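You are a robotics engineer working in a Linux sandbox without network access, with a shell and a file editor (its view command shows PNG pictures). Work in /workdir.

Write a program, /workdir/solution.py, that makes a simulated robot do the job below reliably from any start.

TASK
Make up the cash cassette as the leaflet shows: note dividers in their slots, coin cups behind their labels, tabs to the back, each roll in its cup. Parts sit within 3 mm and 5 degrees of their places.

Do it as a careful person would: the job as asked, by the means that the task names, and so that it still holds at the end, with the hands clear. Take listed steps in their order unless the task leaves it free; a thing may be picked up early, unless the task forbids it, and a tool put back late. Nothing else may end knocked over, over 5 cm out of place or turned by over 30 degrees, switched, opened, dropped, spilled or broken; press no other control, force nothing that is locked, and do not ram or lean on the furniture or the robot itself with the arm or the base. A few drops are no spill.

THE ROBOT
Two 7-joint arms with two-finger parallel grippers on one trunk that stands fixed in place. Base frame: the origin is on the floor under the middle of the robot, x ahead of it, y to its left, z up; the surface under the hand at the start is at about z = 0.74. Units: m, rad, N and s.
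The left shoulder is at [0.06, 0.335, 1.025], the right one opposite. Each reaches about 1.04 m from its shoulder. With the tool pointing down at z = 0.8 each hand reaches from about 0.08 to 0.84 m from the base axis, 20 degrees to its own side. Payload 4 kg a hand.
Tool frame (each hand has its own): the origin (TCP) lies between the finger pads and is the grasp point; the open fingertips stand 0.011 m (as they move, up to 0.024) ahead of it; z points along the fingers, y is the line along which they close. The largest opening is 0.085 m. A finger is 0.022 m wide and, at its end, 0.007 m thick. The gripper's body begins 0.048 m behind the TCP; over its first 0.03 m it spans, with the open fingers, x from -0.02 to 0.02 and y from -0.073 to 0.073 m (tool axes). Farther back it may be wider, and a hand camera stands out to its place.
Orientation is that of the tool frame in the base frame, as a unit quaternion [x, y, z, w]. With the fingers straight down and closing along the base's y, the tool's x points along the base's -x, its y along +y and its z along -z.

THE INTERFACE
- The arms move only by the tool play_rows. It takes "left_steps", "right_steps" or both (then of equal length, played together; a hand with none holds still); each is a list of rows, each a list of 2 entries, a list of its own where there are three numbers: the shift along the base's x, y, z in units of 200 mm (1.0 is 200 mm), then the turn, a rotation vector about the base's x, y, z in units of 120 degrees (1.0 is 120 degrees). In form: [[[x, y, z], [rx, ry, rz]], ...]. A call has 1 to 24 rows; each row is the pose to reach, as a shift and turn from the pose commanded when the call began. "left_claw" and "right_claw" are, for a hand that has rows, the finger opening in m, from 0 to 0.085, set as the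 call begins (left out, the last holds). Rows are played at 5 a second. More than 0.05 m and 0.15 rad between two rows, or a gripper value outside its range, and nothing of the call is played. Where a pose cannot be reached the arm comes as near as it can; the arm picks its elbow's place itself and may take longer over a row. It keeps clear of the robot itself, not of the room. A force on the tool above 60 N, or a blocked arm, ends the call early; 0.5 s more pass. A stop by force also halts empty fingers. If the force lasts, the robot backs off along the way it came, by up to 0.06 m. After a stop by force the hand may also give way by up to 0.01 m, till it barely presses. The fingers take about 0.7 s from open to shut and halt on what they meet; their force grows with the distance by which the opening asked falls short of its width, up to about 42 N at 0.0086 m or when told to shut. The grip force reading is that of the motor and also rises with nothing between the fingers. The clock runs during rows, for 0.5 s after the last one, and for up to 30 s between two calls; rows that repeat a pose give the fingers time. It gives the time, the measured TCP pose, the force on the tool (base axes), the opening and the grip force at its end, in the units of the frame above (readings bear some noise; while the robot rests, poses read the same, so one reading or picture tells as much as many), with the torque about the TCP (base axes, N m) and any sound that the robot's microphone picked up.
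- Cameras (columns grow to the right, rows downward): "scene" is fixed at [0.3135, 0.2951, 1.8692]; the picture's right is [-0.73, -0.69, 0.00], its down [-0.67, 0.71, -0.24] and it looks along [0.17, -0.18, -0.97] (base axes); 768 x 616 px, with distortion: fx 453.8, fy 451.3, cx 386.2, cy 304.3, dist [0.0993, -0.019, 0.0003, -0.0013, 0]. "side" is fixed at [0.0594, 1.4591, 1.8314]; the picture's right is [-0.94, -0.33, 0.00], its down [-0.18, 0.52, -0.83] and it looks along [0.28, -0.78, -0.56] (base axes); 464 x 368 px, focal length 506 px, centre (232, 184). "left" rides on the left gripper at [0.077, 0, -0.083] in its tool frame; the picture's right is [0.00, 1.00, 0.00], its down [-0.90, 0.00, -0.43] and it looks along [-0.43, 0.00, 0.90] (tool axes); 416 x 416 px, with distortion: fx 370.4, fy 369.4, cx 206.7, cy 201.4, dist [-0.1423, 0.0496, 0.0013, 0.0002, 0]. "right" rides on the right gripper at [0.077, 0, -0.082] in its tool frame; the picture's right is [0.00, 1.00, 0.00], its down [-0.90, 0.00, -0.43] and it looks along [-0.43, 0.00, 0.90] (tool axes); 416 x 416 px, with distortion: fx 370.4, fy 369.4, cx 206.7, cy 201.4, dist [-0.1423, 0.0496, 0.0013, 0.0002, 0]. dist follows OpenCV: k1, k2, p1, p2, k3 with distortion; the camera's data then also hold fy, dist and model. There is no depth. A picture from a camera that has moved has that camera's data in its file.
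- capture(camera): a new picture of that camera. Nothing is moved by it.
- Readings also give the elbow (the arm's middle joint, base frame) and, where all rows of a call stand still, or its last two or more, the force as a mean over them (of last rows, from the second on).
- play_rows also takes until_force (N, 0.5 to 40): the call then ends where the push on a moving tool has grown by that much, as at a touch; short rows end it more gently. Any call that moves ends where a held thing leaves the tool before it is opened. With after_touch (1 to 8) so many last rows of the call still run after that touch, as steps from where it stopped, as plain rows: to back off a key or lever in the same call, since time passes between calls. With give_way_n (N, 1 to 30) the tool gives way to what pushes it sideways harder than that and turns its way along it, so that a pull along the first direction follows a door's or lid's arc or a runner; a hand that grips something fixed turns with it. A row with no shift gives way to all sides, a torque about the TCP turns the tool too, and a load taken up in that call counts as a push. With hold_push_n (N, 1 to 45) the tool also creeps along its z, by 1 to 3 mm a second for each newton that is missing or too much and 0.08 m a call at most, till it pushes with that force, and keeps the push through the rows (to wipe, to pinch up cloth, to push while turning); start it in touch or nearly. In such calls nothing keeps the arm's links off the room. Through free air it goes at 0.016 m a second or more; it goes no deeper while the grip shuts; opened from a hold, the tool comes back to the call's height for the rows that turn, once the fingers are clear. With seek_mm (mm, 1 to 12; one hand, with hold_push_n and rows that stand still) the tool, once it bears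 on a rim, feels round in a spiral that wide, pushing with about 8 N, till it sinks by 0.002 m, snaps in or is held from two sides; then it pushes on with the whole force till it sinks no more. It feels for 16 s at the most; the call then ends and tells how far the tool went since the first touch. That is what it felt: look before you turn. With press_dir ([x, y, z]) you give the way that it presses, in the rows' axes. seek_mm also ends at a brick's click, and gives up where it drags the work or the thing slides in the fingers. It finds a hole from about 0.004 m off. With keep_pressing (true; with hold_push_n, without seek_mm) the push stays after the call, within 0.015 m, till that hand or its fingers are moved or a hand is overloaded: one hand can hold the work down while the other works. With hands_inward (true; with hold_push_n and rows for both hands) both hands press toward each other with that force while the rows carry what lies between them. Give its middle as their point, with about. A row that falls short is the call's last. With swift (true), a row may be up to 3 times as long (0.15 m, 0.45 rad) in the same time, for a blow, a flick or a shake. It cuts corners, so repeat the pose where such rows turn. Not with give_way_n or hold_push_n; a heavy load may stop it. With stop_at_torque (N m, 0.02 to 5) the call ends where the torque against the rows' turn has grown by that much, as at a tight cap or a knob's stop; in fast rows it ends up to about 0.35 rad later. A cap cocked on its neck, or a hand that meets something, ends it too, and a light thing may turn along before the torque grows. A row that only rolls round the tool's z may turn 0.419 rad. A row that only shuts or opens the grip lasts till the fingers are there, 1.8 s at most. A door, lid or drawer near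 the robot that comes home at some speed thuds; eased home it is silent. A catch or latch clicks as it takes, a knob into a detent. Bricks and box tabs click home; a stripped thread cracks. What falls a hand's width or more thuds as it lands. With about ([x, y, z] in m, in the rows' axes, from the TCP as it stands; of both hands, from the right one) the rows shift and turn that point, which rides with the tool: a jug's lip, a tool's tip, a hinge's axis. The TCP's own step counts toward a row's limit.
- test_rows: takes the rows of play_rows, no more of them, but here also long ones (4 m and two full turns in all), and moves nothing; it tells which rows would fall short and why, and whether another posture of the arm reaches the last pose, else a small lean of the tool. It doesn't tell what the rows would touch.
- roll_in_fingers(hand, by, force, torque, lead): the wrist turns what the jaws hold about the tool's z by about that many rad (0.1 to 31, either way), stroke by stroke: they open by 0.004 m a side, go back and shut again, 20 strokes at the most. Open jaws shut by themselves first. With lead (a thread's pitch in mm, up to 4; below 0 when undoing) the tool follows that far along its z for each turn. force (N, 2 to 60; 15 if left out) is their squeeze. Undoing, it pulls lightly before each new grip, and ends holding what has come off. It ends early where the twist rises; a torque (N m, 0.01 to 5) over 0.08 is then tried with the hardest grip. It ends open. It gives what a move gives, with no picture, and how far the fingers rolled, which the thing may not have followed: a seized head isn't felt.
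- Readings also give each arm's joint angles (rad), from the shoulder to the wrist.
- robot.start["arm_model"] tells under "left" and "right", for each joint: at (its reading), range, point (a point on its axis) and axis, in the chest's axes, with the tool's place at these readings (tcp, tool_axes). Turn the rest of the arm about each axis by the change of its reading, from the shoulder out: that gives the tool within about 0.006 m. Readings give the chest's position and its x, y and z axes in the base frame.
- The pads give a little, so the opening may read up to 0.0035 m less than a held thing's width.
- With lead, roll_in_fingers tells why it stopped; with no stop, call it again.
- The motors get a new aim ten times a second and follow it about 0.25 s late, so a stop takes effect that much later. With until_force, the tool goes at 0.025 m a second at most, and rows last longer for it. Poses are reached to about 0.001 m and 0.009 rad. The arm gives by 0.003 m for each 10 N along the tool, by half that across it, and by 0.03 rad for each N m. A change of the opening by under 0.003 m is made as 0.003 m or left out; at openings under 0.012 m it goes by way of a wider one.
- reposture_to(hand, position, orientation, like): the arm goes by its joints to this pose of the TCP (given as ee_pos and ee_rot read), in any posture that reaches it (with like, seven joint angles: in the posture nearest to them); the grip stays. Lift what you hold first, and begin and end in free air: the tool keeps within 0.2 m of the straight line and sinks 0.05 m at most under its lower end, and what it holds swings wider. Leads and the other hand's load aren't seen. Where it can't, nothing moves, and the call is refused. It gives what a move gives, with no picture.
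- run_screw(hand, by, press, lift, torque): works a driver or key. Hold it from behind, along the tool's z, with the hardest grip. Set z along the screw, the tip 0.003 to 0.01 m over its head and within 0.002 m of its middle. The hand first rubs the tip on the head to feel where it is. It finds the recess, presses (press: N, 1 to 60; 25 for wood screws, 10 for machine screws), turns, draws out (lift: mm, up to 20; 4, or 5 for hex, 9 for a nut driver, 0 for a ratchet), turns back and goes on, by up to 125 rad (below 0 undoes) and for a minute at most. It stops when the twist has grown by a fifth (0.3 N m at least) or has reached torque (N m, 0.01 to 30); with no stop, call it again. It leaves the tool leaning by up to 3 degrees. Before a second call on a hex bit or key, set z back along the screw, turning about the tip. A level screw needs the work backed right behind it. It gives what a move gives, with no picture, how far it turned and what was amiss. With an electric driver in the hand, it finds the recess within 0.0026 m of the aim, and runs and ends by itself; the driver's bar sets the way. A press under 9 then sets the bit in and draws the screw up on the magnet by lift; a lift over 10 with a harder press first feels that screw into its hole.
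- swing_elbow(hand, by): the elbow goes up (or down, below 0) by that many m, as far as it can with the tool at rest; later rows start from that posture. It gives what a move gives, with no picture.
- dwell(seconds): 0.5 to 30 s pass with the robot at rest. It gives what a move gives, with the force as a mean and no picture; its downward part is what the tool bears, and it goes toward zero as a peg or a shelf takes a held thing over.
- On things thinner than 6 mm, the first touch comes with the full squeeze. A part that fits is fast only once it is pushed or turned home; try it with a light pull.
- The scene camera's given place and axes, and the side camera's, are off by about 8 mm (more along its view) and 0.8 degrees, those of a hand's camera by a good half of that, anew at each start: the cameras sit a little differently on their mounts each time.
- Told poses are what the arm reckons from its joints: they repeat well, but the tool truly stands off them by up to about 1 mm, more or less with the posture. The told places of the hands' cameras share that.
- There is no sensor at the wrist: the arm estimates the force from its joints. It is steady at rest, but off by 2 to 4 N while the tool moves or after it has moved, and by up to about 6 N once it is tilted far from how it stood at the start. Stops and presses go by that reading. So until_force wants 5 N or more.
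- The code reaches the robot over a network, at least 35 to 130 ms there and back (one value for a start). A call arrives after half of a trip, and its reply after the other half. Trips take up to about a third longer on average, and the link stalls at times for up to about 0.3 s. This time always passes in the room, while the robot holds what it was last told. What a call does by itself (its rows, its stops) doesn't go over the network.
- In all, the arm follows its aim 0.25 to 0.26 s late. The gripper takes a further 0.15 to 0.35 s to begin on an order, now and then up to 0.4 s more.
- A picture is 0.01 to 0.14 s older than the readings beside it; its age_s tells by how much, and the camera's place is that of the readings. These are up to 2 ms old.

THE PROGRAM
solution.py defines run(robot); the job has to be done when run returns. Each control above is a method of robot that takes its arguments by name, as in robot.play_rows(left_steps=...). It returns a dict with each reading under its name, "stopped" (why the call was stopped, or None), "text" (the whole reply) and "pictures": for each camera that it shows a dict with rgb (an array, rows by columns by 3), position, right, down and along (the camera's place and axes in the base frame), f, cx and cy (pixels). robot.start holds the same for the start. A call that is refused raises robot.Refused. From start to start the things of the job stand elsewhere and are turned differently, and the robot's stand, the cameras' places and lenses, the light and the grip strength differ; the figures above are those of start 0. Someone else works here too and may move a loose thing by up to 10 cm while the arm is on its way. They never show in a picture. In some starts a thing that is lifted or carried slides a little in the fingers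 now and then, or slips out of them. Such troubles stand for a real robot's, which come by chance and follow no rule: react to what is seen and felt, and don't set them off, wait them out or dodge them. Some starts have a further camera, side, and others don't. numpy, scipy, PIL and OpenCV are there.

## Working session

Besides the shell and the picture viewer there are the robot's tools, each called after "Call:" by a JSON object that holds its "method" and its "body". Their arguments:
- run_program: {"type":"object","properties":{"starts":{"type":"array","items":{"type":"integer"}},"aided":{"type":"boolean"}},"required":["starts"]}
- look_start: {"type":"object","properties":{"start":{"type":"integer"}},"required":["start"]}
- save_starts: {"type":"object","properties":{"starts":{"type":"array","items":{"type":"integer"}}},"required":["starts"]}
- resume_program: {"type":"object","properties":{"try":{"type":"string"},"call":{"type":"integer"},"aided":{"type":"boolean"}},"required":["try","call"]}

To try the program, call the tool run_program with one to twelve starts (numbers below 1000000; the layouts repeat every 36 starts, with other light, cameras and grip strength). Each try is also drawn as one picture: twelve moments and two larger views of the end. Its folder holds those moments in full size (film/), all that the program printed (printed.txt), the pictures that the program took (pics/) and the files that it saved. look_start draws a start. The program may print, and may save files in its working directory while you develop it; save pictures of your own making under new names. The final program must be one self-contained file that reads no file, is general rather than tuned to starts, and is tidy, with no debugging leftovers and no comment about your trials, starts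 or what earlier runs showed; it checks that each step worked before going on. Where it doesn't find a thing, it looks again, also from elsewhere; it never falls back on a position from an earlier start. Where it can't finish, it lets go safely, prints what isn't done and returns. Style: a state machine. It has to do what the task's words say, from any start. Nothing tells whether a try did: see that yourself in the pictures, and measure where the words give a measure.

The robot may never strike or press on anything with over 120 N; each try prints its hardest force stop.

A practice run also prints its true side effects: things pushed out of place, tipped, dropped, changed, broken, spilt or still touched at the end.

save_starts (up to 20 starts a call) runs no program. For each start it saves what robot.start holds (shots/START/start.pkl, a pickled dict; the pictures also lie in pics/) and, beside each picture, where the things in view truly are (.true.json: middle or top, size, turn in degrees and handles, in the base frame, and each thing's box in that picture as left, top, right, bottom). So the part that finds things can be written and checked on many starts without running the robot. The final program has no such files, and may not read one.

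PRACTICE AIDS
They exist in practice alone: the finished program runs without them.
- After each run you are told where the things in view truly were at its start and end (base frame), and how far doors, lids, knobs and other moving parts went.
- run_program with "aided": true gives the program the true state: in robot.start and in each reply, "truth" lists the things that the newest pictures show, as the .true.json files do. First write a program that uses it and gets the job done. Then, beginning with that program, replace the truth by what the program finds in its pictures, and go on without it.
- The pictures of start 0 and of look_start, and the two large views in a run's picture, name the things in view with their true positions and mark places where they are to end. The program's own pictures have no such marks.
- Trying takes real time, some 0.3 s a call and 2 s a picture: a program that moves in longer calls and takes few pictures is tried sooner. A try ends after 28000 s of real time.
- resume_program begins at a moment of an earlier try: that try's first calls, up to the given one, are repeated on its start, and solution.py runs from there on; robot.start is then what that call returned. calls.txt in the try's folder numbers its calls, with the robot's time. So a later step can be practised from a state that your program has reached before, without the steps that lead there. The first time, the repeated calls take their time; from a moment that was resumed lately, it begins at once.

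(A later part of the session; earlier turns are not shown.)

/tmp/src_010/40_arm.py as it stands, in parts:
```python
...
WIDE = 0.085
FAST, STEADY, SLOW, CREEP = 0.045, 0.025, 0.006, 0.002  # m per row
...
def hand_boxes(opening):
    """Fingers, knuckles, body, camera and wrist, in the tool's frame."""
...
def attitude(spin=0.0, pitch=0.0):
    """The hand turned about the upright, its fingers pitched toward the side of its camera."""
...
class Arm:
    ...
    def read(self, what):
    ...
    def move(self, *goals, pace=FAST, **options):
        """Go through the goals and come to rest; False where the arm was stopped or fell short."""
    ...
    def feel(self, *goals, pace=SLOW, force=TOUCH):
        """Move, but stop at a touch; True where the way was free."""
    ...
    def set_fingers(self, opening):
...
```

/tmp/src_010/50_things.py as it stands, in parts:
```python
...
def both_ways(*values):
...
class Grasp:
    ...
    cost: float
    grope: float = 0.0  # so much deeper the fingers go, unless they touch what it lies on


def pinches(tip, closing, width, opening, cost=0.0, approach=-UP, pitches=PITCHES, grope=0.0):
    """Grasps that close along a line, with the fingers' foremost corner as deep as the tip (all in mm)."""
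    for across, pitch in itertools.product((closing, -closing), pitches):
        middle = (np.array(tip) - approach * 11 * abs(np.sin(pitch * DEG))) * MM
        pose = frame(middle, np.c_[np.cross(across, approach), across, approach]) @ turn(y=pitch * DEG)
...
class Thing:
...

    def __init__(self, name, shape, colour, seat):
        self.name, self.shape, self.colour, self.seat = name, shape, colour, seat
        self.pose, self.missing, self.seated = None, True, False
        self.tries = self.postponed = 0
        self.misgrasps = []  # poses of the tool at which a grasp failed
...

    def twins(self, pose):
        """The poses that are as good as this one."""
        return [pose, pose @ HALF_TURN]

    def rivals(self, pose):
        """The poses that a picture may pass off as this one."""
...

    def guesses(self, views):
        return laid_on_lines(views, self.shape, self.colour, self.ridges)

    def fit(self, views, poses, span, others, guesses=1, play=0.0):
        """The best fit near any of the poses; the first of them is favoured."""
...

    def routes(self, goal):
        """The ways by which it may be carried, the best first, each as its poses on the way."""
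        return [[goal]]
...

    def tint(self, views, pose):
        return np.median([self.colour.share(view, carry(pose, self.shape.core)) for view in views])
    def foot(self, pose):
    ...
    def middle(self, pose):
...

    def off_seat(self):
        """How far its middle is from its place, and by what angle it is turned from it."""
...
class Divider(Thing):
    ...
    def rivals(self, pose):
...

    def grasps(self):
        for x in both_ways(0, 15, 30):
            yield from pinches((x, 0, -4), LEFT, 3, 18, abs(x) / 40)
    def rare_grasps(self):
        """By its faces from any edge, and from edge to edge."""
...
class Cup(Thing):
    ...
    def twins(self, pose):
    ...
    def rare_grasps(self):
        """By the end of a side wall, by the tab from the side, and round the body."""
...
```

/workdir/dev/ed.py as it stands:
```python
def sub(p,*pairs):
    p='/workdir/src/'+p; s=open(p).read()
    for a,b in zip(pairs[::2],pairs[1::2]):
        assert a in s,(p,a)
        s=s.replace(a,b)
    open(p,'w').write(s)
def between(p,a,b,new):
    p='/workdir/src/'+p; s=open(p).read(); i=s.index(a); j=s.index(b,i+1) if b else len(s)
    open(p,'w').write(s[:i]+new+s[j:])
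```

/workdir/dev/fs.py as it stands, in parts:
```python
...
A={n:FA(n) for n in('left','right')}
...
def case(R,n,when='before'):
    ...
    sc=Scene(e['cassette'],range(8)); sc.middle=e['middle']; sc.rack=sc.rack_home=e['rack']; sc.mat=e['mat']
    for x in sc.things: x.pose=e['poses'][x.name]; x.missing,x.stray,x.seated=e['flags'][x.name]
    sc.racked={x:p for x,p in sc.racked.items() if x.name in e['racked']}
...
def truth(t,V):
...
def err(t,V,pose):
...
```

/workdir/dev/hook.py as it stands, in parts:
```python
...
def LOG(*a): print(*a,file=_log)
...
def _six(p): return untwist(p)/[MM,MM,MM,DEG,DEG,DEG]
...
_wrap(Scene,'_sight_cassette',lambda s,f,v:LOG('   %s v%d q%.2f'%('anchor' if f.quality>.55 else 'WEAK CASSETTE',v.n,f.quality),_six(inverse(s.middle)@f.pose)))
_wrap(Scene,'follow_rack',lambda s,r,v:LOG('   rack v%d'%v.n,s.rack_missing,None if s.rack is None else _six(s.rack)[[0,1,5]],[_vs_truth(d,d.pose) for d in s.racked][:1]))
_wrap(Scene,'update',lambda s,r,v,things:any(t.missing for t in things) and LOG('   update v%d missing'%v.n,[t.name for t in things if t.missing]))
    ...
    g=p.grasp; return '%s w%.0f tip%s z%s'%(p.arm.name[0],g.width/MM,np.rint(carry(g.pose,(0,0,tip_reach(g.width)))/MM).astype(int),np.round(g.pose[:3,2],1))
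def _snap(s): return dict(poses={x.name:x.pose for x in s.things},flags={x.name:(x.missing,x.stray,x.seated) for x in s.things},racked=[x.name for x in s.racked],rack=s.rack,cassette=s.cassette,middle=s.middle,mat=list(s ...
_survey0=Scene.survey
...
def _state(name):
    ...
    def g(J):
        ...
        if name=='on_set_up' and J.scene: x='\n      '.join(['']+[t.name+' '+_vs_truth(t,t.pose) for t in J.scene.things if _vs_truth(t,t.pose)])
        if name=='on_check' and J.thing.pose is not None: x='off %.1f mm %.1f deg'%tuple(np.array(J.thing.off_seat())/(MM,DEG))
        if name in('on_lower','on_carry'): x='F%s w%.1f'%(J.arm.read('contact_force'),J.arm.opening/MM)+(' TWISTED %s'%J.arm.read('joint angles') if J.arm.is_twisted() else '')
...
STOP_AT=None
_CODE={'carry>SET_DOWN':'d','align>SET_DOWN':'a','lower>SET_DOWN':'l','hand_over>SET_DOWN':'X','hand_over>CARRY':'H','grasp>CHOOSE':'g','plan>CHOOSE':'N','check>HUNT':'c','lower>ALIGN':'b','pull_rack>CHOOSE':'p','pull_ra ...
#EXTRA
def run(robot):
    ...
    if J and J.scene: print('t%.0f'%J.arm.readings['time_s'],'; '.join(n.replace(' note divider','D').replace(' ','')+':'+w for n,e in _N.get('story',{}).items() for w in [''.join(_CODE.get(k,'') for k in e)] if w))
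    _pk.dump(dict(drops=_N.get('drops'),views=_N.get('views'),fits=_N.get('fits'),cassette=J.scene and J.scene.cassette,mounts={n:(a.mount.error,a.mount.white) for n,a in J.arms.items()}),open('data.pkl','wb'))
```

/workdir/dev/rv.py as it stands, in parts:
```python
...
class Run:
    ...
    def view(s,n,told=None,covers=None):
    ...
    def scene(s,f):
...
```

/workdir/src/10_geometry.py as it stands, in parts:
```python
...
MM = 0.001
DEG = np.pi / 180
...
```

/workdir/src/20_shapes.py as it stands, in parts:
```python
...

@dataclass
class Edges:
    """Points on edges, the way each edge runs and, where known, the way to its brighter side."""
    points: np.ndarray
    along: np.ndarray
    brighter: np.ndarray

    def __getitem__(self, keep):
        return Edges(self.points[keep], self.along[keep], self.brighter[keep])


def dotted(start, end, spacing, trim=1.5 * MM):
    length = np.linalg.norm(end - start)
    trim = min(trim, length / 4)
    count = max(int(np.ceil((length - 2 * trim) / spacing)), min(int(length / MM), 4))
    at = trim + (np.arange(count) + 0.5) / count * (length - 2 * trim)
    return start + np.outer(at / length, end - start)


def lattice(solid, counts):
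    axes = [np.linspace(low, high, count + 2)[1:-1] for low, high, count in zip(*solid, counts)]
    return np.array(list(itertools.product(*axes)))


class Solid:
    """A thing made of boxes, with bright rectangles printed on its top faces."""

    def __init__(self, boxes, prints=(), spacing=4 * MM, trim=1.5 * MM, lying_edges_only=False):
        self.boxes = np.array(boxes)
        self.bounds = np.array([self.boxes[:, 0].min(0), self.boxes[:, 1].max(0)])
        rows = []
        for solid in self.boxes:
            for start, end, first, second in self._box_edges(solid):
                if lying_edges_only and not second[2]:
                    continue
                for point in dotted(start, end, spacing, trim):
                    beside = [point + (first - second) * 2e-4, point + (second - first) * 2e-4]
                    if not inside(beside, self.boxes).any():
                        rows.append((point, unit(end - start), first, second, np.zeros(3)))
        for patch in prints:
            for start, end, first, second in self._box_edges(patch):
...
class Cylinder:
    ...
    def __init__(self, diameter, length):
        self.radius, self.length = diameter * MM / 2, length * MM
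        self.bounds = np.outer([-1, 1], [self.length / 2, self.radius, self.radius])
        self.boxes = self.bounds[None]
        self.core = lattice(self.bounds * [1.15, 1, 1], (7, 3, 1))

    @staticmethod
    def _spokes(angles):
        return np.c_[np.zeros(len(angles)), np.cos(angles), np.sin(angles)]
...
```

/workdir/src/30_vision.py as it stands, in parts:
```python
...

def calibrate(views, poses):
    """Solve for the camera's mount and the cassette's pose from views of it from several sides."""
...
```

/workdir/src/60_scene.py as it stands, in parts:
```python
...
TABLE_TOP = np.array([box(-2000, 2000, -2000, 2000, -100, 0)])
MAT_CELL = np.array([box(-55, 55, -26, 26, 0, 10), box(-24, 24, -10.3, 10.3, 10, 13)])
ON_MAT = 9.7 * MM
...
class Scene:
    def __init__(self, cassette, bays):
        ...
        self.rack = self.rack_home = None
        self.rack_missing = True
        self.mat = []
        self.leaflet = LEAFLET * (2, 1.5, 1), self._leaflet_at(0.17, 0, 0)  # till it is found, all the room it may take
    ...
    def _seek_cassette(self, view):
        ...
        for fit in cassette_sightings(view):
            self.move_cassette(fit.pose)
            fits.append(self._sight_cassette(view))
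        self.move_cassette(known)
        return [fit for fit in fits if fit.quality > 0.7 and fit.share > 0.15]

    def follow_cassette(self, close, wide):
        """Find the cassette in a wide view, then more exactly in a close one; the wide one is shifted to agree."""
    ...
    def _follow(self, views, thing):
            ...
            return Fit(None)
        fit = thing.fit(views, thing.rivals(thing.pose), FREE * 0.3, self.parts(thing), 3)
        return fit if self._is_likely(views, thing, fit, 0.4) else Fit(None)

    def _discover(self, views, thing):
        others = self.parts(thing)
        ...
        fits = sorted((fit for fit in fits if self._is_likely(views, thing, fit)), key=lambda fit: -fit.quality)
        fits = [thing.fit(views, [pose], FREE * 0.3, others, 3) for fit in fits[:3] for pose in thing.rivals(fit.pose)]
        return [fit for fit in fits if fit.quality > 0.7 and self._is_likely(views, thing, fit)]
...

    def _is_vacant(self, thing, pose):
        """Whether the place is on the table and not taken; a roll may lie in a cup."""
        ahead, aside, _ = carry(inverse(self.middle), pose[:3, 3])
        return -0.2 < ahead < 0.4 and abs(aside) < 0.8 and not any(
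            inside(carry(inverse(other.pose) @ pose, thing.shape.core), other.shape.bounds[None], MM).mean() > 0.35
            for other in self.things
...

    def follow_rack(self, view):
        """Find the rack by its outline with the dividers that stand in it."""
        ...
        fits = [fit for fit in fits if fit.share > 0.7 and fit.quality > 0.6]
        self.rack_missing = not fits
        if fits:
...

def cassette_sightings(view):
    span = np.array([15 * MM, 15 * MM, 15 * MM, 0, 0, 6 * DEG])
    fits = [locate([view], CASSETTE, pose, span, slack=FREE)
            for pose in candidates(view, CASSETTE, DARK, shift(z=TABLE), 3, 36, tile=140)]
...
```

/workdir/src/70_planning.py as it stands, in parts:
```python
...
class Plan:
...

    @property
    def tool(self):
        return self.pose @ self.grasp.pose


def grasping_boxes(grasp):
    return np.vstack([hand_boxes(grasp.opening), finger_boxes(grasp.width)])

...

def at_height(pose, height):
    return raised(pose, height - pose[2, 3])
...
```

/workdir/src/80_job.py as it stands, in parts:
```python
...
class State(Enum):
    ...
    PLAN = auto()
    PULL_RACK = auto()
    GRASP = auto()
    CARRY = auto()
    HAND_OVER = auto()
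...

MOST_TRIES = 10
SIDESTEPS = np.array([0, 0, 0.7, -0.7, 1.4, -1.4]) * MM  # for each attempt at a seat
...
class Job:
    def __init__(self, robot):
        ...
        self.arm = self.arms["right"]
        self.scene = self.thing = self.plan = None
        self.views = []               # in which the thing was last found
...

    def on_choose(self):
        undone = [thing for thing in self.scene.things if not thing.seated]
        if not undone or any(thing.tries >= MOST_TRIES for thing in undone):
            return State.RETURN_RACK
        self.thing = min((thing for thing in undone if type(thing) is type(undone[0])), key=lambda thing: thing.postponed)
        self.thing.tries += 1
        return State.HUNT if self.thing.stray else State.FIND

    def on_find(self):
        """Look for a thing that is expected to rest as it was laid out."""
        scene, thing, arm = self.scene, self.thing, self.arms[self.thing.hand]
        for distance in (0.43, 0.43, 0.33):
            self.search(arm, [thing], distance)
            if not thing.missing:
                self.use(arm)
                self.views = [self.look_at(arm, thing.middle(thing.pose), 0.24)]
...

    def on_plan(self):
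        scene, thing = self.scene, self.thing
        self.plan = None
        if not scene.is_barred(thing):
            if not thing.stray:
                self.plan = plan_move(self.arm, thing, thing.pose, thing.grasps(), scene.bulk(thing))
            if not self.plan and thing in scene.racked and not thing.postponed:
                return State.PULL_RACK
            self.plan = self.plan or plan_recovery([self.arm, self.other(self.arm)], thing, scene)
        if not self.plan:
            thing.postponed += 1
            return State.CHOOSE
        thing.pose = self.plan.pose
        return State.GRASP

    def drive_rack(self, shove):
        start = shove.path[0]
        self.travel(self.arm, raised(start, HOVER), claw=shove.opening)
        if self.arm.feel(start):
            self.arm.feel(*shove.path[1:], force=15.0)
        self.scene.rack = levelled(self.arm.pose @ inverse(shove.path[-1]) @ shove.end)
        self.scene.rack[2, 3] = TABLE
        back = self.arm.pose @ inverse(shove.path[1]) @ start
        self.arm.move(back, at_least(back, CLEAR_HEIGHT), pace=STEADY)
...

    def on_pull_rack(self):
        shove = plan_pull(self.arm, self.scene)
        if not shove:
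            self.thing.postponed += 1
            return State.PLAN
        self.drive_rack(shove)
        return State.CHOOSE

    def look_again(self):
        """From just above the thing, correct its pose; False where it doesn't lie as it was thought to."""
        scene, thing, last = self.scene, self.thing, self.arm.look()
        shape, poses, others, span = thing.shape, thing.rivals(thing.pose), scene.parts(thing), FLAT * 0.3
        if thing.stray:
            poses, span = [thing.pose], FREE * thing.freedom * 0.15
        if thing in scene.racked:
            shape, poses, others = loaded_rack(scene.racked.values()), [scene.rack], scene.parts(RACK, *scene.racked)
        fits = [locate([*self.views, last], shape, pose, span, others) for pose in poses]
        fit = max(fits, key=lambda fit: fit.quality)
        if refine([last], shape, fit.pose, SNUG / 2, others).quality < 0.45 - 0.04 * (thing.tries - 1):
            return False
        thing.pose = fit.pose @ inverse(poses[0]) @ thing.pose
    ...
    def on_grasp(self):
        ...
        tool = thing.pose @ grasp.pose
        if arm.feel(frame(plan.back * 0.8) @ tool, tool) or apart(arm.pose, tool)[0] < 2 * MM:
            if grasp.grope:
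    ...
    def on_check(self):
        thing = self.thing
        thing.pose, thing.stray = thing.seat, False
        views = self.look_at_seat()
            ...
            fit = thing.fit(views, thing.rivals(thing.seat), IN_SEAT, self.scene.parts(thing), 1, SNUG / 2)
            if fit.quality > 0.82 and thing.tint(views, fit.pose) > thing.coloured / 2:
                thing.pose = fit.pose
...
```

View /workdir/view/a.png

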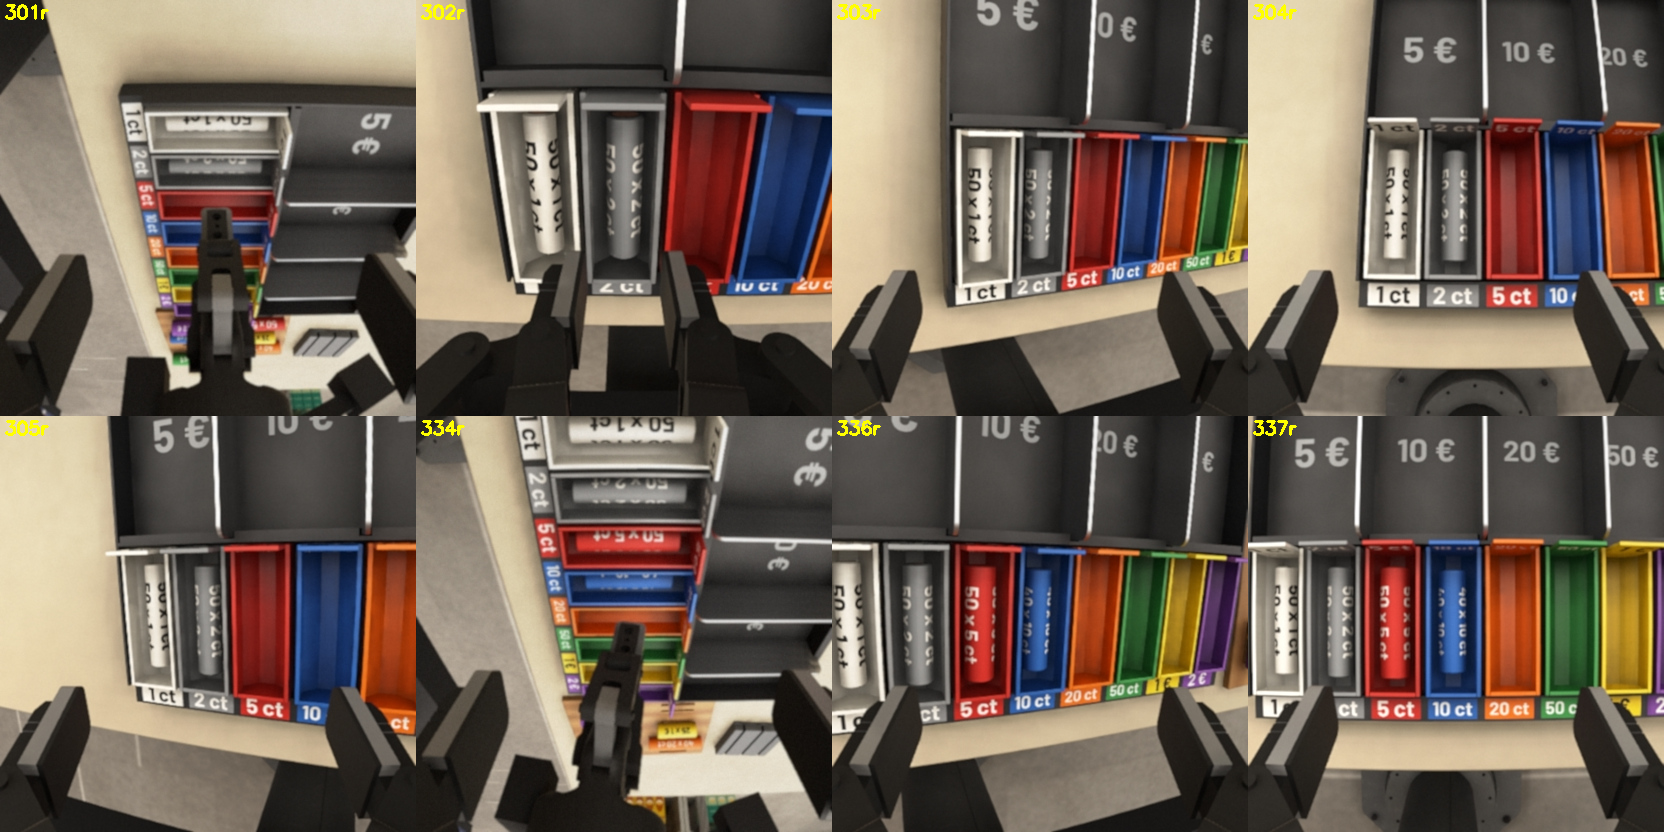

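```bash
cd /workdir/dev && python3 - <<'E'
from ed import *
sub('20_shapes.py','''        self.core = lattice(self.bounds * [1.15, 1, 1], (7, 3, 1))
''','''        self.core = lattice(self.bounds * [1.15, 1, 1], (7, 3, 1))
        self.skin = (self.radius * self._spokes(np.arange(-120, 121, 6) * DEG + np.pi / 2)[:, None]
                     + np.outer(np.arange(4 - length / 2, length / 2 - 4, 0.75), (MM, 0, 0)))
''')
sub('30_vision.py','''def calibrate(views''','''def print_agreement(views, skin, others):
    """From 0 to 1, how well the views show the same lettering on these rows of points."""
    shades = [(view.colours(view.project(skin)).min(2),
               view.shows(skin.reshape(-1, 3), others).reshape(skin.shape[:2])
               & ((unit(skin - (skin[5] + skin[-6]) / 2) * unit(view.pose[:3, 3] - skin)).sum(2) > 0.35)) for view in views]
    scores = []
    for (first, first_seen), (second, second_seen) in itertools.combinations(shades, 2):
        scores.append(0.0)
        for offset in itertools.product(range(-2, 3), repeat=2):
            both = first_seen & np.roll(second_seen, offset, (0, 1))
            a, b = (both * (shade - (shade * both).sum(1, keepdims=True) / np.maximum(both.sum(1, keepdims=True), 1))
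                    for shade in (first, np.roll(second, offset, (0, 1))))
            scores[-1] = max(scores[-1], (a * b).sum() / (np.linalg.norm(a) * np.linalg.norm(b) + 0.15))
    return np.mean(scores)


def calibrate(views''')
E
cat > t.py <<'E'
from fs import *
rows=[];neg=[];hi=[]
for run in sorted(glob.glob('../runs/010_*')):
    R=Run(run.split('/')[-1]); o=[];o2=[]
    for f in R.d['fits']:
        if f['state']=='check' and 'roll' in f['name']:
            sc=R.scene(f); t=[t for t in sc.things if t.name==f['name']][0]; V=[R.view(*v) for v in f['views']]; t.stray=False
            g=lambda p:print_agreement(V,carry(t.twins(p)[0],t.shape.skin),sc.parts(t))
            o.append('%.0f/%.0f'%(f['q']*100,g(f['pose'])*100)); hi.append(g(raised(f['pose'],.008)))
            if '2 euro' not in t.name: neg.append(g(shift(y=-.044)@f['pose']))
    for d in R.d['drops']:
        if 'roll' in d['name'] and not d['after']['flags'][d['name']][0]:
            sc,t,V=case(R,d['views'][0],'after'); e=err(t,V,t.pose)
            o2.append('%.0f%s'%(100*print_agreement(V,carry(t.twins(t.pose)[0],t.shape.skin),sc.parts(t)),'!' if e>4 else 's' if t.seated else ''))
    if o: print(run[-7:],*o,'|',*o2[:22])
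print(np.sort(neg)[-5:],np.sort(hi)[-5:])
E
python3 t.py
```

```text
_start1 90/93 94/92 85/86 92/94 93/94 93/94 85/78 84/92 | 94
start13 94/89 95/87 93/81 93/85 93/87 92/91 86/77 85/87 | 94 88
_start2 83/91 61/78 72/94 82/85 89/91 90/94 83/68 66/89 | 8! 15! 95s 96 79 90s 86s 94s
start20 86/95 85/93 82/96 94/92 99/97 99/70 80/95 | 94 95s 94 66 91s
start22 88/92 85/90 78/91 92/88 89/81 87/93 97/62 90/87 | 96 95s 93 92
_start7 95/94 88/84 87/94 89/82 89/94 94/87 99/57 82/93 | 81
_start9 82/94 86/94 82/94 71/90 92/96 94/73 95/86 82/91 | 96 92s 96 93s 89 93s 95 90 96
[0.84 0.84 0.85 0.85 0.85] [0.56 0.56 0.6  0.81 0.89]
```

```bash
cd /workdir/dev && python3 - <<'E'
from ed import *
between('30_vision.py','def print_agreement','def calibrate(views','''def print_agreement(views, roll, pose, others):
    """From 0 to 1, how well the views agree on the lettering of a roll's wrapper."""
    skin, outward = carry(pose, roll.skin), unit(roll.skin * (0, 1, 1)) @ pose[:3, :3].T
    strokes = []
    for view in views:
        seen = view.shows(skin.reshape(-1, 3), others).reshape(skin.shape[:2])
        seen &= (outward * unit(view.pose[:3, 3] - skin)).sum(2) > 0.35
        shade = np.where(seen, view.colours(view.project(skin)).min(2), np.nan)
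        strokes.append(shade[:, 3:] - shade[:, :-3])

    def agreement(a, b):
        return np.nansum(a * b) / (np.sqrt(np.nansum(a * a + 0 * b) * np.nansum(b * b + 0 * a)) + 0.15)

    return np.mean([max(agreement(a, np.roll(b, offset, (0, 1))) for offset in itertools.product(range(-2, 3), repeat=2))
                    for a, b in itertools.combinations(strokes, 2)])


''')
E
python3 t.py
```

```text
Traceback (most recent call last):
  File "/workdir/dev/t.py", line 9, in <module>
    o.append('%.0f/%.0f'%(f['q']*100,g(f['pose'])*100)); hi.append(g(raised(f['pose'],.008)))
                                     ~^^^^^^^^^^^
  File "/workdir/dev/t.py", line 8, in <lambda>
    g=lambda p:print_agreement(V,carry(t.twins(p)[0],t.shape.skin),sc.parts(t))
               ~~~~~~~~~~~~~~~^^^^^^^^^^^^^^^^^^^^^^^^^^^^^^^^^^^^^^^^^^^^^^^^^
TypeError: print_agreement() missing 1 required positional argument: 'others'
```

```bash
cd /workdir/dev && sed -i 's/carry(t.twins(p)\[0\],t.shape.skin)/t.shape,t.twins(p)[0]/; s/carry(t.twins(t.pose)\[0\],t.shape.skin)/t.shape,t.twins(t.pose)[0]/' t.py && sed -i 's/^print(np.sort.*/print(np.array(neg),np.sort(hi)[-5:])/' t.py && python3 t.py
```

```text
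_start1 90/93 94/92 85/80 92/92 93/92 93/93 85/60 84/89 | 92
start13 94/88 95/75 93/70 93/82 93/81 92/88 86/29 85/84 | 92 86
_start2 83/91 61/69 72/92 82/82 89/91 90/93 83/57 66/85 | -3! -4! 94s 93 80 90s 87s 93s
start20 86/96 85/93 82/95 94/91 99/96 99/74 80/94 | 90 94s 87 71 90s
start22 88/91 85/88 78/85 92/86 89/70 87/91 97/45 90/88 | 93 94s 90 93
_start7 95/94 88/72 87/94 89/78 89/93 94/81 99/29 82/92 | 84
_start9 82/92 86/93 82/95 71/85 92/95 94/70 95/84 82/94 | 95 92s 94 91s 78 93s 92 89 95
[0.22 0.06 0.06 0.08 0.08 0.02 0.07 0.2  0.04 0.07 0.06 0.06 0.06 0.06 0.17 0.05 0.05 0.03 0.08 0.04 0.04 0.19 0.05 0.08 0.09 0.02 0.02 0.24 0.1  0.06 0.08 0.09 0.45 0.05 0.19 0.03 0.07 0.05 0.09
 0.03 0.03 0.16 0.07 0.12 0.07 0.09 0.07 0.  ] [0.32 0.32 0.64 0.78 0.88]
```

```bash
cd /workdir/dev && python3 - <<'E'
from ed import *
sub('30_vision.py','view.colours(view.project(skin)).min(2)','view.colours(view.project(skin)).mean(2)')
sub('50_things.py','''    def routes(self, goal):
        """The ways by''','''    def proven(self, views, fit, others):
        """The fit, judged by whatever tells of the thing besides its edges."""
        return fit

    def routes(self, goal):
        """The ways by''',
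'''    def guesses(self, views):
        return laid_on_lines''','''    def variants(self, pose):
        """The same for a stray thing."""
        return self.rivals(pose)

    def guesses(self, views):
        return laid_on_lines''',
'''    def grasps(self):
        for x in both_ways(0, 15, 30):''','''    def variants(self, pose):
        """Only the upper rim may show, and then its lean is uncertain."""
        rim = shift(z=np.copysign(24 * MM, pose[2, 2]))
        return self.rivals(pose) + [pose @ rim @ turn(x=angle * DEG) @ inverse(rim) for angle in both_ways(7, 14, 21, 28)]

    def grasps(self):
        for x in both_ways(0, 15, 30):''',
'''    def routes(self, goal):
        """Across''','''    def proven(self, views, fit, others):
        return replace(fit, quality=(fit.quality + print_agreement(views, self.shape, self.twins(fit.pose)[0], others)) / 2)

    def routes(self, goal):
        """Across''')
sub('60_scene.py','''        fit = thing.fit(views, thing.rivals(thing.pose), FREE * 0.3, self.parts(thing), 3)
''','''        fit = self._polish(views, thing, (thing.variants if thing.stray else thing.rivals)(thing.pose))
''','''    def _discover(self''','''    def _polish(self, views, thing, poses):
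        return thing.proven(views, thing.fit(views, poses, FREE * 0.3, self.parts(thing), 3), self.parts(thing))

    def _discover(self''',
'''[thing.fit(views, [pose], FREE * 0.3, others, 3) for fit in fits[:3] for pose in thing.rivals(fit.pose)]''',
'''[self._polish(views, thing, [pose]) for fit in fits[:3] for pose in thing.variants(fit.pose)]''')
sub('80_job.py','''            if fit.quality > 0.82 and thing''','''            fit = thing.proven(views, fit, self.scene.parts(thing))
            if fit.quality > 0.75 and thing''')
E
cat > t.py <<'E'
from fs import *
for s,n in [a.split(':') for a in sys.argv[1:]]:
    R=Run('010_start'+s); sc,t,V=case(R,int(n)); t0=time.time()
    T=truth(t,V); print(s,n,t.name,[(np.rint(carry(inverse(sc.cassette),x['centre'])/MM),x['yaw'],x['tilt']) for x in T])
    others=sc.parts(t); G=ranked_guesses(V,t.shape,t.colour,t.guesses(V))
    print(' ranks',[(i,round(err(t,V,p)),bool(sc._is_vacant(t,p))) for i,p in enumerate(G) if err(t,V,p)<7][:6],len(G))
    P=distinct((p for p in G if sc._is_vacant(t,p)),30,8*MM,14*DEG)
    F=sorted([t.fit(V,[p],FREE*.4,others) for p in P],key=lambda f:-f.quality)
    print(' ',*['q%.2f e%.0f s%.2f t%.2f %d;'%(f.quality,err(t,V,f.pose),f.share,t.tint(V,f.pose),sc._is_likely(V,t,f)) for f in F[:6]])
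    sc._examine(V,t); print('  =>',t.missing,t.seated,t.pose is not None and round(err(t,V,t.pose),1),'%.0fs'%(time.time()-t0))
E
cp t.py dbg.py; python3 t.py 21:127 15:73 20:34 20:38 4:28 4:32 2:303 2:336; python3 fs.py 010 3 1.3 21:127 15:73
```

```text
21 127 1 euro cup [(array([-111.,   82.,   64.]), -107.0, 0)]
 ranks [(0, 4, False), (2, 3, False), (3, 4, False), (4, 4, False), (13, 3, False), (15, 3, False)] 14828
  q0.56 e8 s1.00 t1.00 1; q0.53 e14 s0.98 t1.00 1; q0.53 e2 s1.00 t1.00 0; q0.52 e17 s1.00 t1.00 1; q0.51 e14 s1.00 t1.00 1; q0.51 e15 s1.00 t1.00 1;
  => True False 101.1 64s
15 73 2 ct cup [(array([-85., 389.,  20.]), 100.0, 90)]
 ranks [(92, 5, True), (110, 5, True), (126, 5, True), (139, 7, True), (185, 7, True), (187, 4, True)] 13648
  q0.68 e19 s0.99 t0.33 0; q0.66 e19 s0.99 t0.33 0; q0.61 e4 s1.00 t0.00 0; q0.49 e22 s1.00 t0.10 0; q0.39 e17 s1.00 t0.58 0; q0.33 e17 s0.99 t0.56 0;
  => True False 137.5 58s
20 34 middle note divider [(array([ 66., -89.,  31.]), -180.0, 1), (array([  68., -133.,   31.]), -25.0, 30), (array([ 209., -312.,   29.]), -66.0, 5)]
 ranks [(43, 4, True), (50, 3, True), (62, 5, True), (66, 4, True), (71, 3, False), (75, 4, True)] 1673
  q0.96 e13 s0.56 t0.38 0; q0.77 e2 s0.87 t0.33 1; q0.70 e3 s0.05 t0.33 0; q0.53 e82 s0.88 t0.69 1; q0.51 e5 s0.14 t0.36 0; q0.44 e74 s0.87 t0.89 1;
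  => False False 8.5 28s
20 38 middle note divider [(array([ 67., -88.,  31.]), -180.0, 2), (array([  69., -129.,   30.]), -25.0, 21), (array([ 209., -312.,   29.]), -66.0, 5)]
 ranks [(9, 2, True), (19, 6, True), (66, 6, True), (68, 6, True), (70, 6, True), (76, 6, True)] 1486
  q0.87 e10 s0.91 t0.40 1; q0.82 e6 s0.57 t0.38 1; q0.80 e15 s0.62 t0.38 1; q0.78 e14 s0.62 t0.44 0; q0.73 e3 s0.97 t0.33 1; q0.72 e3 s0.97 t0.33 1;
  => False False 8.5 11s
4 28 middle note divider [(array([ 67., -88.,  31.]), -180.0, 0), (array([ 176., -292.,   29.]), -76.0, 0), (array([ 208., -284.,   29.]), -76.0, 0)]
 ranks [(4, 6, True), (8, 4, False), (9, 6, True), (11, 2, False), (12, 2, True), (14, 6, True)] 1458
  q0.88 e4 s0.81 t1.00 1; q0.87 e8 s0.81 t1.00 1; q0.81 e6 s0.80 t0.49 1; q0.77 e6 s0.80 t1.00 1; q0.69 e101 s1.00 t0.61 1; q0.64 e26 s1.00 t0.97 1;
  => False False 0.6 29s
4 32 middle note divider [(array([ 67., -88.,  31.]), -180.0, 0), (array([ 176., -292.,   29.]), -76.0, 0), (array([ 208., -284.,   29.]), -76.0, 0)]
 ranks [(5, 7, True), (6, 5, False), (19, 6, True), (22, 3, False), (26, 6, True), (28, 7, False)] 1652
  q0.97 e0 s0.81 t0.48 1; q0.90 e4 s0.81 t1.00 1; q0.90 e5 s0.81 t1.00 1; q0.89 e5 s0.81 t1.00 1; q0.80 e28 s0.98 t0.95 1; q0.64 e17 s0.64 t0.49 1;
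  => False False 0.6 12s
2 303 2 ct roll [(array([-72., 108.,  21.]), -90.0, 90)]
 ranks [(0, 2, True), (1, 3, True), (2, 1, True), (3, 1, True), (4, 2, True), (5, 1, True)] 510
  q0.88 e69 s0.66 t0.79 1; q0.85 e68 s0.66 t0.78 1; q0.82 e73 s0.18 t0.81 0; q0.82 e70 s0.47 t0.64 0; q0.81 e1 s1.00 t0.88 1; q0.78 e70 s0.54 t0.77 0;
  => False True 0.9 18s
2 336 10 ct roll [(array([-70.,  22.,  21.]), -90.0, 90)]
 ranks [(0, 3, True), (1, 6, True), (2, 3, True), (3, 6, True), (4, 3, True), (5, 3, True)] 510
  q0.70 e1 s1.00 t0.97 1; q0.69 e30 s1.00 t0.90 1; q0.68 e5 s1.00 t0.99 1; q0.67 e3 s1.00 t0.93 0; q0.66 e1 s0.95 t0.96 0; q0.63 e1 s0.95 t0.96 0;
  => False True 0.8 12s
```

View /workdir/view/a.png

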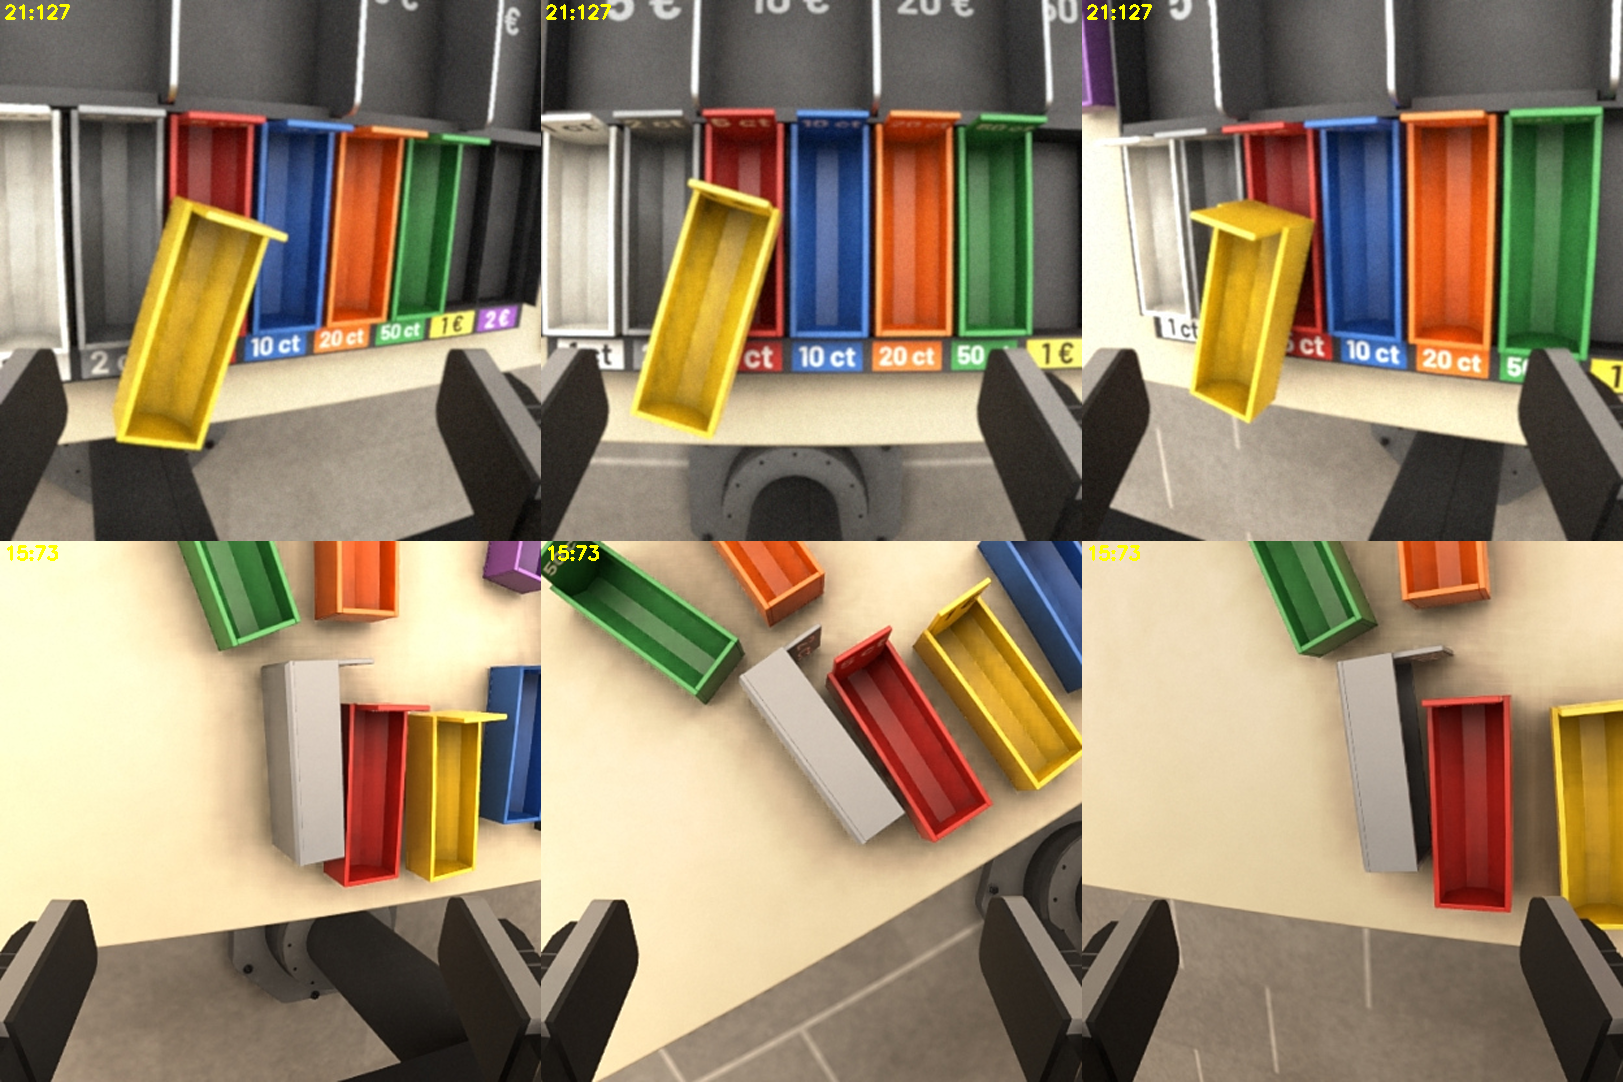

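```bash
cd /workdir/dev && python3 - <<'E'
from ed import *
sub('20_shapes.py','''        self.bounds = np.array([self.boxes[:, 0].min(0), self.boxes[:, 1].max(0)])
''','''        self.bounds = np.array([self.boxes[:, 0].min(0), self.boxes[:, 1].max(0)])
        self.body = np.minimum(self.bounds, (np.inf, np.inf, np.median(self.boxes[:, 1, 2])))  # without a tab
''','''        self.bounds = np.outer(''','''        self.bounds = self.body = np.outer(''')
sub('60_scene.py','other.shape.bounds[None], MM)','other.shape.body[None], MM)',
'''            self.move_cassette(fit.pose)
        things = [wanted]''','''            self.move_cassette(fit.pose)
        if self.rack is not None:
            fit = locate(views, loaded_rack(self.racked.values()), self.rack, FLAT, self.parts(RACK, *self.racked))
            if fit.quality > 0.6 and fit.share > 0.4:
                self.move_rack(fit.pose)
        things = [wanted]''',
'''        self.rack_missing = True
''','',
'''    def follow_rack(self, view):''','''    def move_rack(self, pose):
        self.rack = pose
        self.rack_home = pose if self.rack_home is None else self.rack_home
        for divider, slot in self.racked.items():
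            divider.pose = pose @ slot

    def follow_rack(self, view):''')
between('60_scene.py','        self.rack_missing = not fits','\n\ndef cassette_sightings','''        for divider in self.racked:
            divider.missing = not fits
        if fits:
            self.move_rack(max(fits, key=lambda fit: fit.quality).pose)
''')
sub('50_things.py','''        self.name, self.shape, self.colour, self.seat = name, shape, colour, seat
''','''        self.name, self.shape, self.paint, self.seat = name, shape, paint, seat
''','def __init__(self, name, shape, colour, seat)','def __init__(self, name, shape, paint, seat)',
'self.tries = self.postponed = 0','self.tries = self.postponed = self.centrings = 0',
'''    def twins(self, pose):
        """The poses that are as''','''    @property
    def colour(self):
        """A stray thing may turn a face to the light that is brighter than its top view."""
        return replace(self.paint, shade=(self.paint.shade[0], self.paint.shade[1] * (1.5 if self.stray else 1)))

    def twins(self, pose):
        """The poses that are as''',
'''    def tint(self, views, pose):''','''    def stroke(self, way):
        """How a fingertip that bears on it moves, to draw it that way."""
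        return way

    def tint(self, views, pose):''',
'''    def off_seat(self):''','''    def crest(self):
        """The highest point of its waist, or the middle of its top where that is level."""
        body = self.shape.body
        return carry(self.pose, body.mean(0) + np.ptp(body, axis=0) * (0, 0.5, 0.5) * np.clip(self.pose[2, :3] / 0.3, -1, 1))

    def off_seat(self):''',
'''    def grasps(self):
        radius = self.shape.radius / MM
''','''    def stroke(self, way):
        """Sideways it rolls, half as far as the finger goes, and it mustn't roll out from under it."""
        across = way - self.pose[:3, 0] * (way @ self.pose[:3, 0])
        return (way + across) * (1, 1, 0) / max(np.linalg.norm(across) / (8 * MM), 1)

    def way_to_middle(self):
        return self.seat[:3, 0] * ((self.seat - self.pose)[:3, 3] @ self.seat[:3, 0])

    def grasps(self):
        radius = self.shape.radius / MM
''',
'''    grope: float = 0.0  # so much deeper the fingers go, unless they touch what it lies on
''','''    grope: float = 0.0  # so much deeper the fingers go, unless they touch what it lies on

    @property
    def spare(self):
        """So much less deep it still holds."""
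        return 8 * MM if self.width < 5 * MM else 2 * MM
''')
sub('70_planning.py','''def at_height(pose''','''@dataclass
class Drag:
    """Shut fingertips bear on a thing and draw it along."""
    arm: Arm
    tool: np.ndarray
    stroke: np.ndarray


def plan_drag(arms, thing, way, bulk):
    hand, itself, stroke = hand_boxes(0.0), Bulk([(thing.shape.boxes, thing.pose)]), thing.stroke(way)
    options = []
    for arm, spin, pitch in itertools.product(arms, range(0, 360, 45), both_ways(0, 12, 25)):
        tool = (shift(*thing.crest()[:2], thing.foot(thing.pose)) @ attitude(heading(thing.pose) + spin * DEG, pitch * DEG)
                @ shift(z=-tip_reach(0.0)))
        if arm.strain(tool) < np.inf:
            tool = raised(tool, release_height(itself, hand, tool, np.inf) - GAP)
            room = min(bulk.room(hand, tool, sweep, enough=4 * MM) for sweep in (UP * 0.1, stroke))
            strain = max(arm.strain(frame(move) @ tool) for move in (UP * 0.08, stroke))
            if room > GAP and strain < np.inf:
                options.append((strain + abs(pitch) / 10 - room / (3 * MM) - abs(tool[:3, 0] @ unit(stroke)),
                                Drag(arm, tool, stroke)))
    return min(options, key=lambda option: option[0])[1] if options else None


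def plan_freeing(arms, thing, scene):
    """The shortest drag after which there is room to take the thing."""
    grasps, bulk, boxes = [*thing.grasps(), *thing.rare_grasps()], scene.bulk(thing), thing.shape.boxes
    lifted = raised(thing.pose, 2 * MM)
    least = min(bulk.room(boxes, lifted), 0) - 0.5 * MM
    for length in np.array([10, 18, 30, 45, 70]) * MM:
        ways = [turn(z=heading(thing.pose) + angle * DEG)[:3, 0] * length for angle in range(0, 360, 30)]
        for way in sorted(ways, key=lambda way: way @ (thing.crest() - thing.middle(thing.pose))):
            moved = frame(way * (1 - 4 * MM / length)) @ thing.pose
            if bulk.room(boxes, lifted, way) > least and scene.is_on_table(moved, 0.03) and any(
                    approached(plan, thing, bulk).cost < np.inf for arm in arms for plan in takings(arm, thing, moved, grasps)[:150]):
                drag = plan_drag(arms, thing, way, bulk)
                if drag:
                    return drag
    return None


def at_height(pose''')
sub('60_scene.py','''        """Whether the place is on the table and not taken; a roll may lie in a cup."""
        ahead, aside, _ = carry(inverse(self.middle), pose[:3, 3])
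        return -0.2 < ahead < 0.4 and abs(aside) < 0.8 and not any(''','''        """Whether the place is on the table and not taken; a roll may lie in a cup."""
        return self.is_on_table(pose) and not any(''','''    def _is_vacant(self''','''    def is_on_table(self, pose, margin=0.0):
        return inside([carry(inverse(self.middle), pose[:3, 3])], WORKPLACE, -margin)[0]

    def _is_vacant(self''','''MAT_CELL =''','''WORKPLACE = np.array([box(-200, 400, -800, 800, -100, 300)])
MAT_CELL =''')
sub('80_job.py','''    PULL_RACK = auto()
''','''    PULL_RACK = auto()
    DRAG = auto()
''','MOST_TRIES = 10','MOST_TRIES = 12',
'self.scene = self.thing = self.plan = None','self.scene = self.thing = self.plan = self.shove = self.drag = None',
'apart(arm.pose, tool)[0] < 2 * MM','apart(arm.pose, tool)[0] < grasp.spare',
'''        self.scene.rack = levelled(self.arm.pose @ inverse(shove.path[-1]) @ shove.end)
        self.scene.rack[2, 3] = TABLE
''','''        self.scene.move_rack(on_table(self.arm.pose @ inverse(shove.path[-1]) @ shove.end))
''')
between('80_job.py','    def on_choose','    def on_find','''    def on_choose(self):
        """Take the things in the leaflet's order; one that can't be got at waits for the others of its kind."""
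        last = self.thing
        if isinstance(last, Roll) and last.seated and last.centrings < 3 and np.linalg.norm(last.way_to_middle()) > 2.3 * MM:
            last.centrings += 1
            self.drag = plan_drag([self.arms[last.hand]], last, last.way_to_middle(), self.scene.bulk(last))
            return State.DRAG if self.drag else State.CHOOSE
        undone = [thing for thing in self.scene.things if not thing.seated]
        if not undone or any(thing.tries >= MOST_TRIES for thing in undone):
            return State.RETURN_RACK
        self.thing = min((thing for thing in undone if type(thing) is type(undone[0])), key=lambda thing: thing.postponed)
        self.thing.tries += 1
        return State.HUNT if self.thing.stray else State.FIND

''')
between('80_job.py','    def on_plan','    def drive_rack','''    def on_plan(self):
        scene, thing, arms = self.scene, self.thing, [self.arm, self.other(self.arm)]
        if not scene.is_barred(thing):
            self.plan = None if thing.stray else plan_move(self.arm, thing, thing.pose, thing.grasps(), scene.bulk(thing))
            if not self.plan and thing in scene.racked:
                self.shove = plan_pull(self.arm, scene)
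                if self.shove:
                    return State.PULL_RACK
            self.plan = self.plan or plan_recovery(arms, thing, scene)
            if self.plan:
                thing.pose = self.plan.pose
                return State.GRASP
            self.drag = None if thing in scene.racked else plan_freeing(arms, thing, scene)
            if self.drag:
                return State.DRAG
        thing.postponed += 1
        return State.CHOOSE

''')
between('80_job.py','    def on_pull_rack','    def look_again','''    def on_pull_rack(self):
        self.drive_rack(self.shove)
        return State.CHOOSE

    def on_drag(self):
        thing, arm, tool = self.thing, self.drag.arm, self.drag.tool
        self.use(arm)
        if self.travel(arm, raised(tool, HOVER), CLEAR_HEIGHT + 0.06, claw=0.0) and arm.feel(raised(tool, 5 * MM)):
            arm.feel(raised(tool, -10 * MM), pace=CREEP)
            pressed = raised(arm.pose, -1.5 * MM)
            arm.move(pressed, pace=CREEP)
            arm.feel(frame(self.drag.stroke + unit(self.drag.stroke) * MM) @ pressed, pace=CREEP, force=15.0)
        arm.move(raised(arm.pose, 5 * MM), at_least(arm.pose, CLEAR_HEIGHT + 0.02), pace=STEADY)
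        if thing.seated:
            arm.set_fingers(WIDE)
            return State.CHECK
        thing.stray = True
        return State.CHOOSE

''')
sub('80_job.py','thing.pose, thing.stray = thing.seat, False','thing.pose, thing.stray, thing.seated = thing.seat, False, False')
s=open('hook.py').read()
s=s.replace("s.rack_missing,","[d.missing for d in s.racked][:1],").replace("'nudge>CHOOSE':'n'","'drag>CHOOSE':'n','drag>CHECK':'m'").replace("mat=list(s.mat))","mat=list(s.mat),leaflet=s.leaflet)")
s=s.replace("        if name=='on_check' and","        if name=='on_set_up' and J.scene: _N['setup']=_snap(J.scene); LOG('   leaflet',J.scene.leaflet[0] is LEAFLET,_six(inverse(J.scene.middle)@J.scene.leaflet[1]@turn(y=-LEAFLET_LEAN))[[0,1,5]])\n        if name=='on_drag': x='stroke%s'%(J.drag.stroke/MM)\n        if name=='on_check' and").replace("_pk.dump(dict(","_pk.dump(dict(setup=_N.get('setup'),")
open('hook.py','w').write(s)
s=open('fs.py').read()
s=s.replace("    for x in sc.things: x.pose","    from sim import LF; sc.leaflet=e.get('leaflet') or (LEAFLET,sc._leaflet_at(*np.array(LF[int(R.dir.split('start')[1])%36])*(MM,MM,DEG)))\n    for x in sc.things: x.pose")
open('fs.py','w').write(s)
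E
python3 dbg.py 21:127 15:73 | grep -v ranks &
cat > t2.py <<'E'
from fs import *
for run in sorted(glob.glob('../runs/010_*')):
    R=Run(run.split('/')[-1]); seen=[]
    for d in R.d['drops']:
        m,st,se=d['after']['flags'][d['name']]; p=d['after']['poses'][d['name']]
        if m or se or any(near(p,q,.008,.3) for q in seen): continue
        seen.append(p); sc,t,V=case(R,d['views'][0],'after')
        if err(t,V,p)>15: continue
        t0=time.time(); arms=[A['right'],A['left']]; pl=plan_recovery(arms,t,sc)
        if not pl:
            dr=plan_freeing(arms,t,sc); print(run[-7:],d['views'][0],t.name,np.rint(carry(inverse(sc.cassette),t.middle(p))/MM),p[2,:3],'drag',dr and dr.stroke/MM,'%.0fs'%(time.time()-t0))
E
python3 t2.py; wait
```

```text
21 127 1 euro cup [(array([-111.,   82.,   64.]), -107.0, 0)]
  q0.92 e1 s1.00 t1.00 1; q0.92 e1 s1.00 t1.00 1; q0.92 e1 s1.00 t1.00 1; q0.89 e1 s1.00 t1.00 1; q0.77 e1 s1.00 t1.00 1; q0.77 e1 s1.00 t1.00 1;
  => False False 1.0 75s
15 73 2 ct cup [(array([-85., 389.,  20.]), 100.0, 90)]
  q0.86 e2 s1.00 t1.00 1; q0.74 e2 s1.00 t1.00 1; q0.71 e6 s1.00 t1.00 1; q0.69 e19 s0.98 t1.00 0; q0.69 e19 s0.99 t1.00 0; q0.63 e13 s0.99 t1.00 0;
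  => False False 2.2 74s
start17 39 middle note divider [  77. -304.    7.] [-0.04 -0.99  0.1 ] drag [ 9.72 43.94  0.  ] 2s
start18 20 right note divider [ 131. -276.   11.] [-0.   -0.92 -0.4 ] drag [-4.29 -9.03  0.  ] 5s
start18 42 right note divider [ 129. -275.   11.] [-0.    0.92  0.38] drag [-4.29 -9.03  0.  ] 6s
_start2 23 right note divider [ 148. -355.   29.] [-0.   -0.01  1.  ] drag [-10.47 -69.21   0.  ] 8s
_start2 39 middle note divider [ 121. -351.   19.] [-0.   -1.   -0.04] drag [-29.67   4.46   0.  ] 7s
_start9 139 1 ct roll [-105. -302.   19.] [0.01 0.   1.  ] drag None 42s
```

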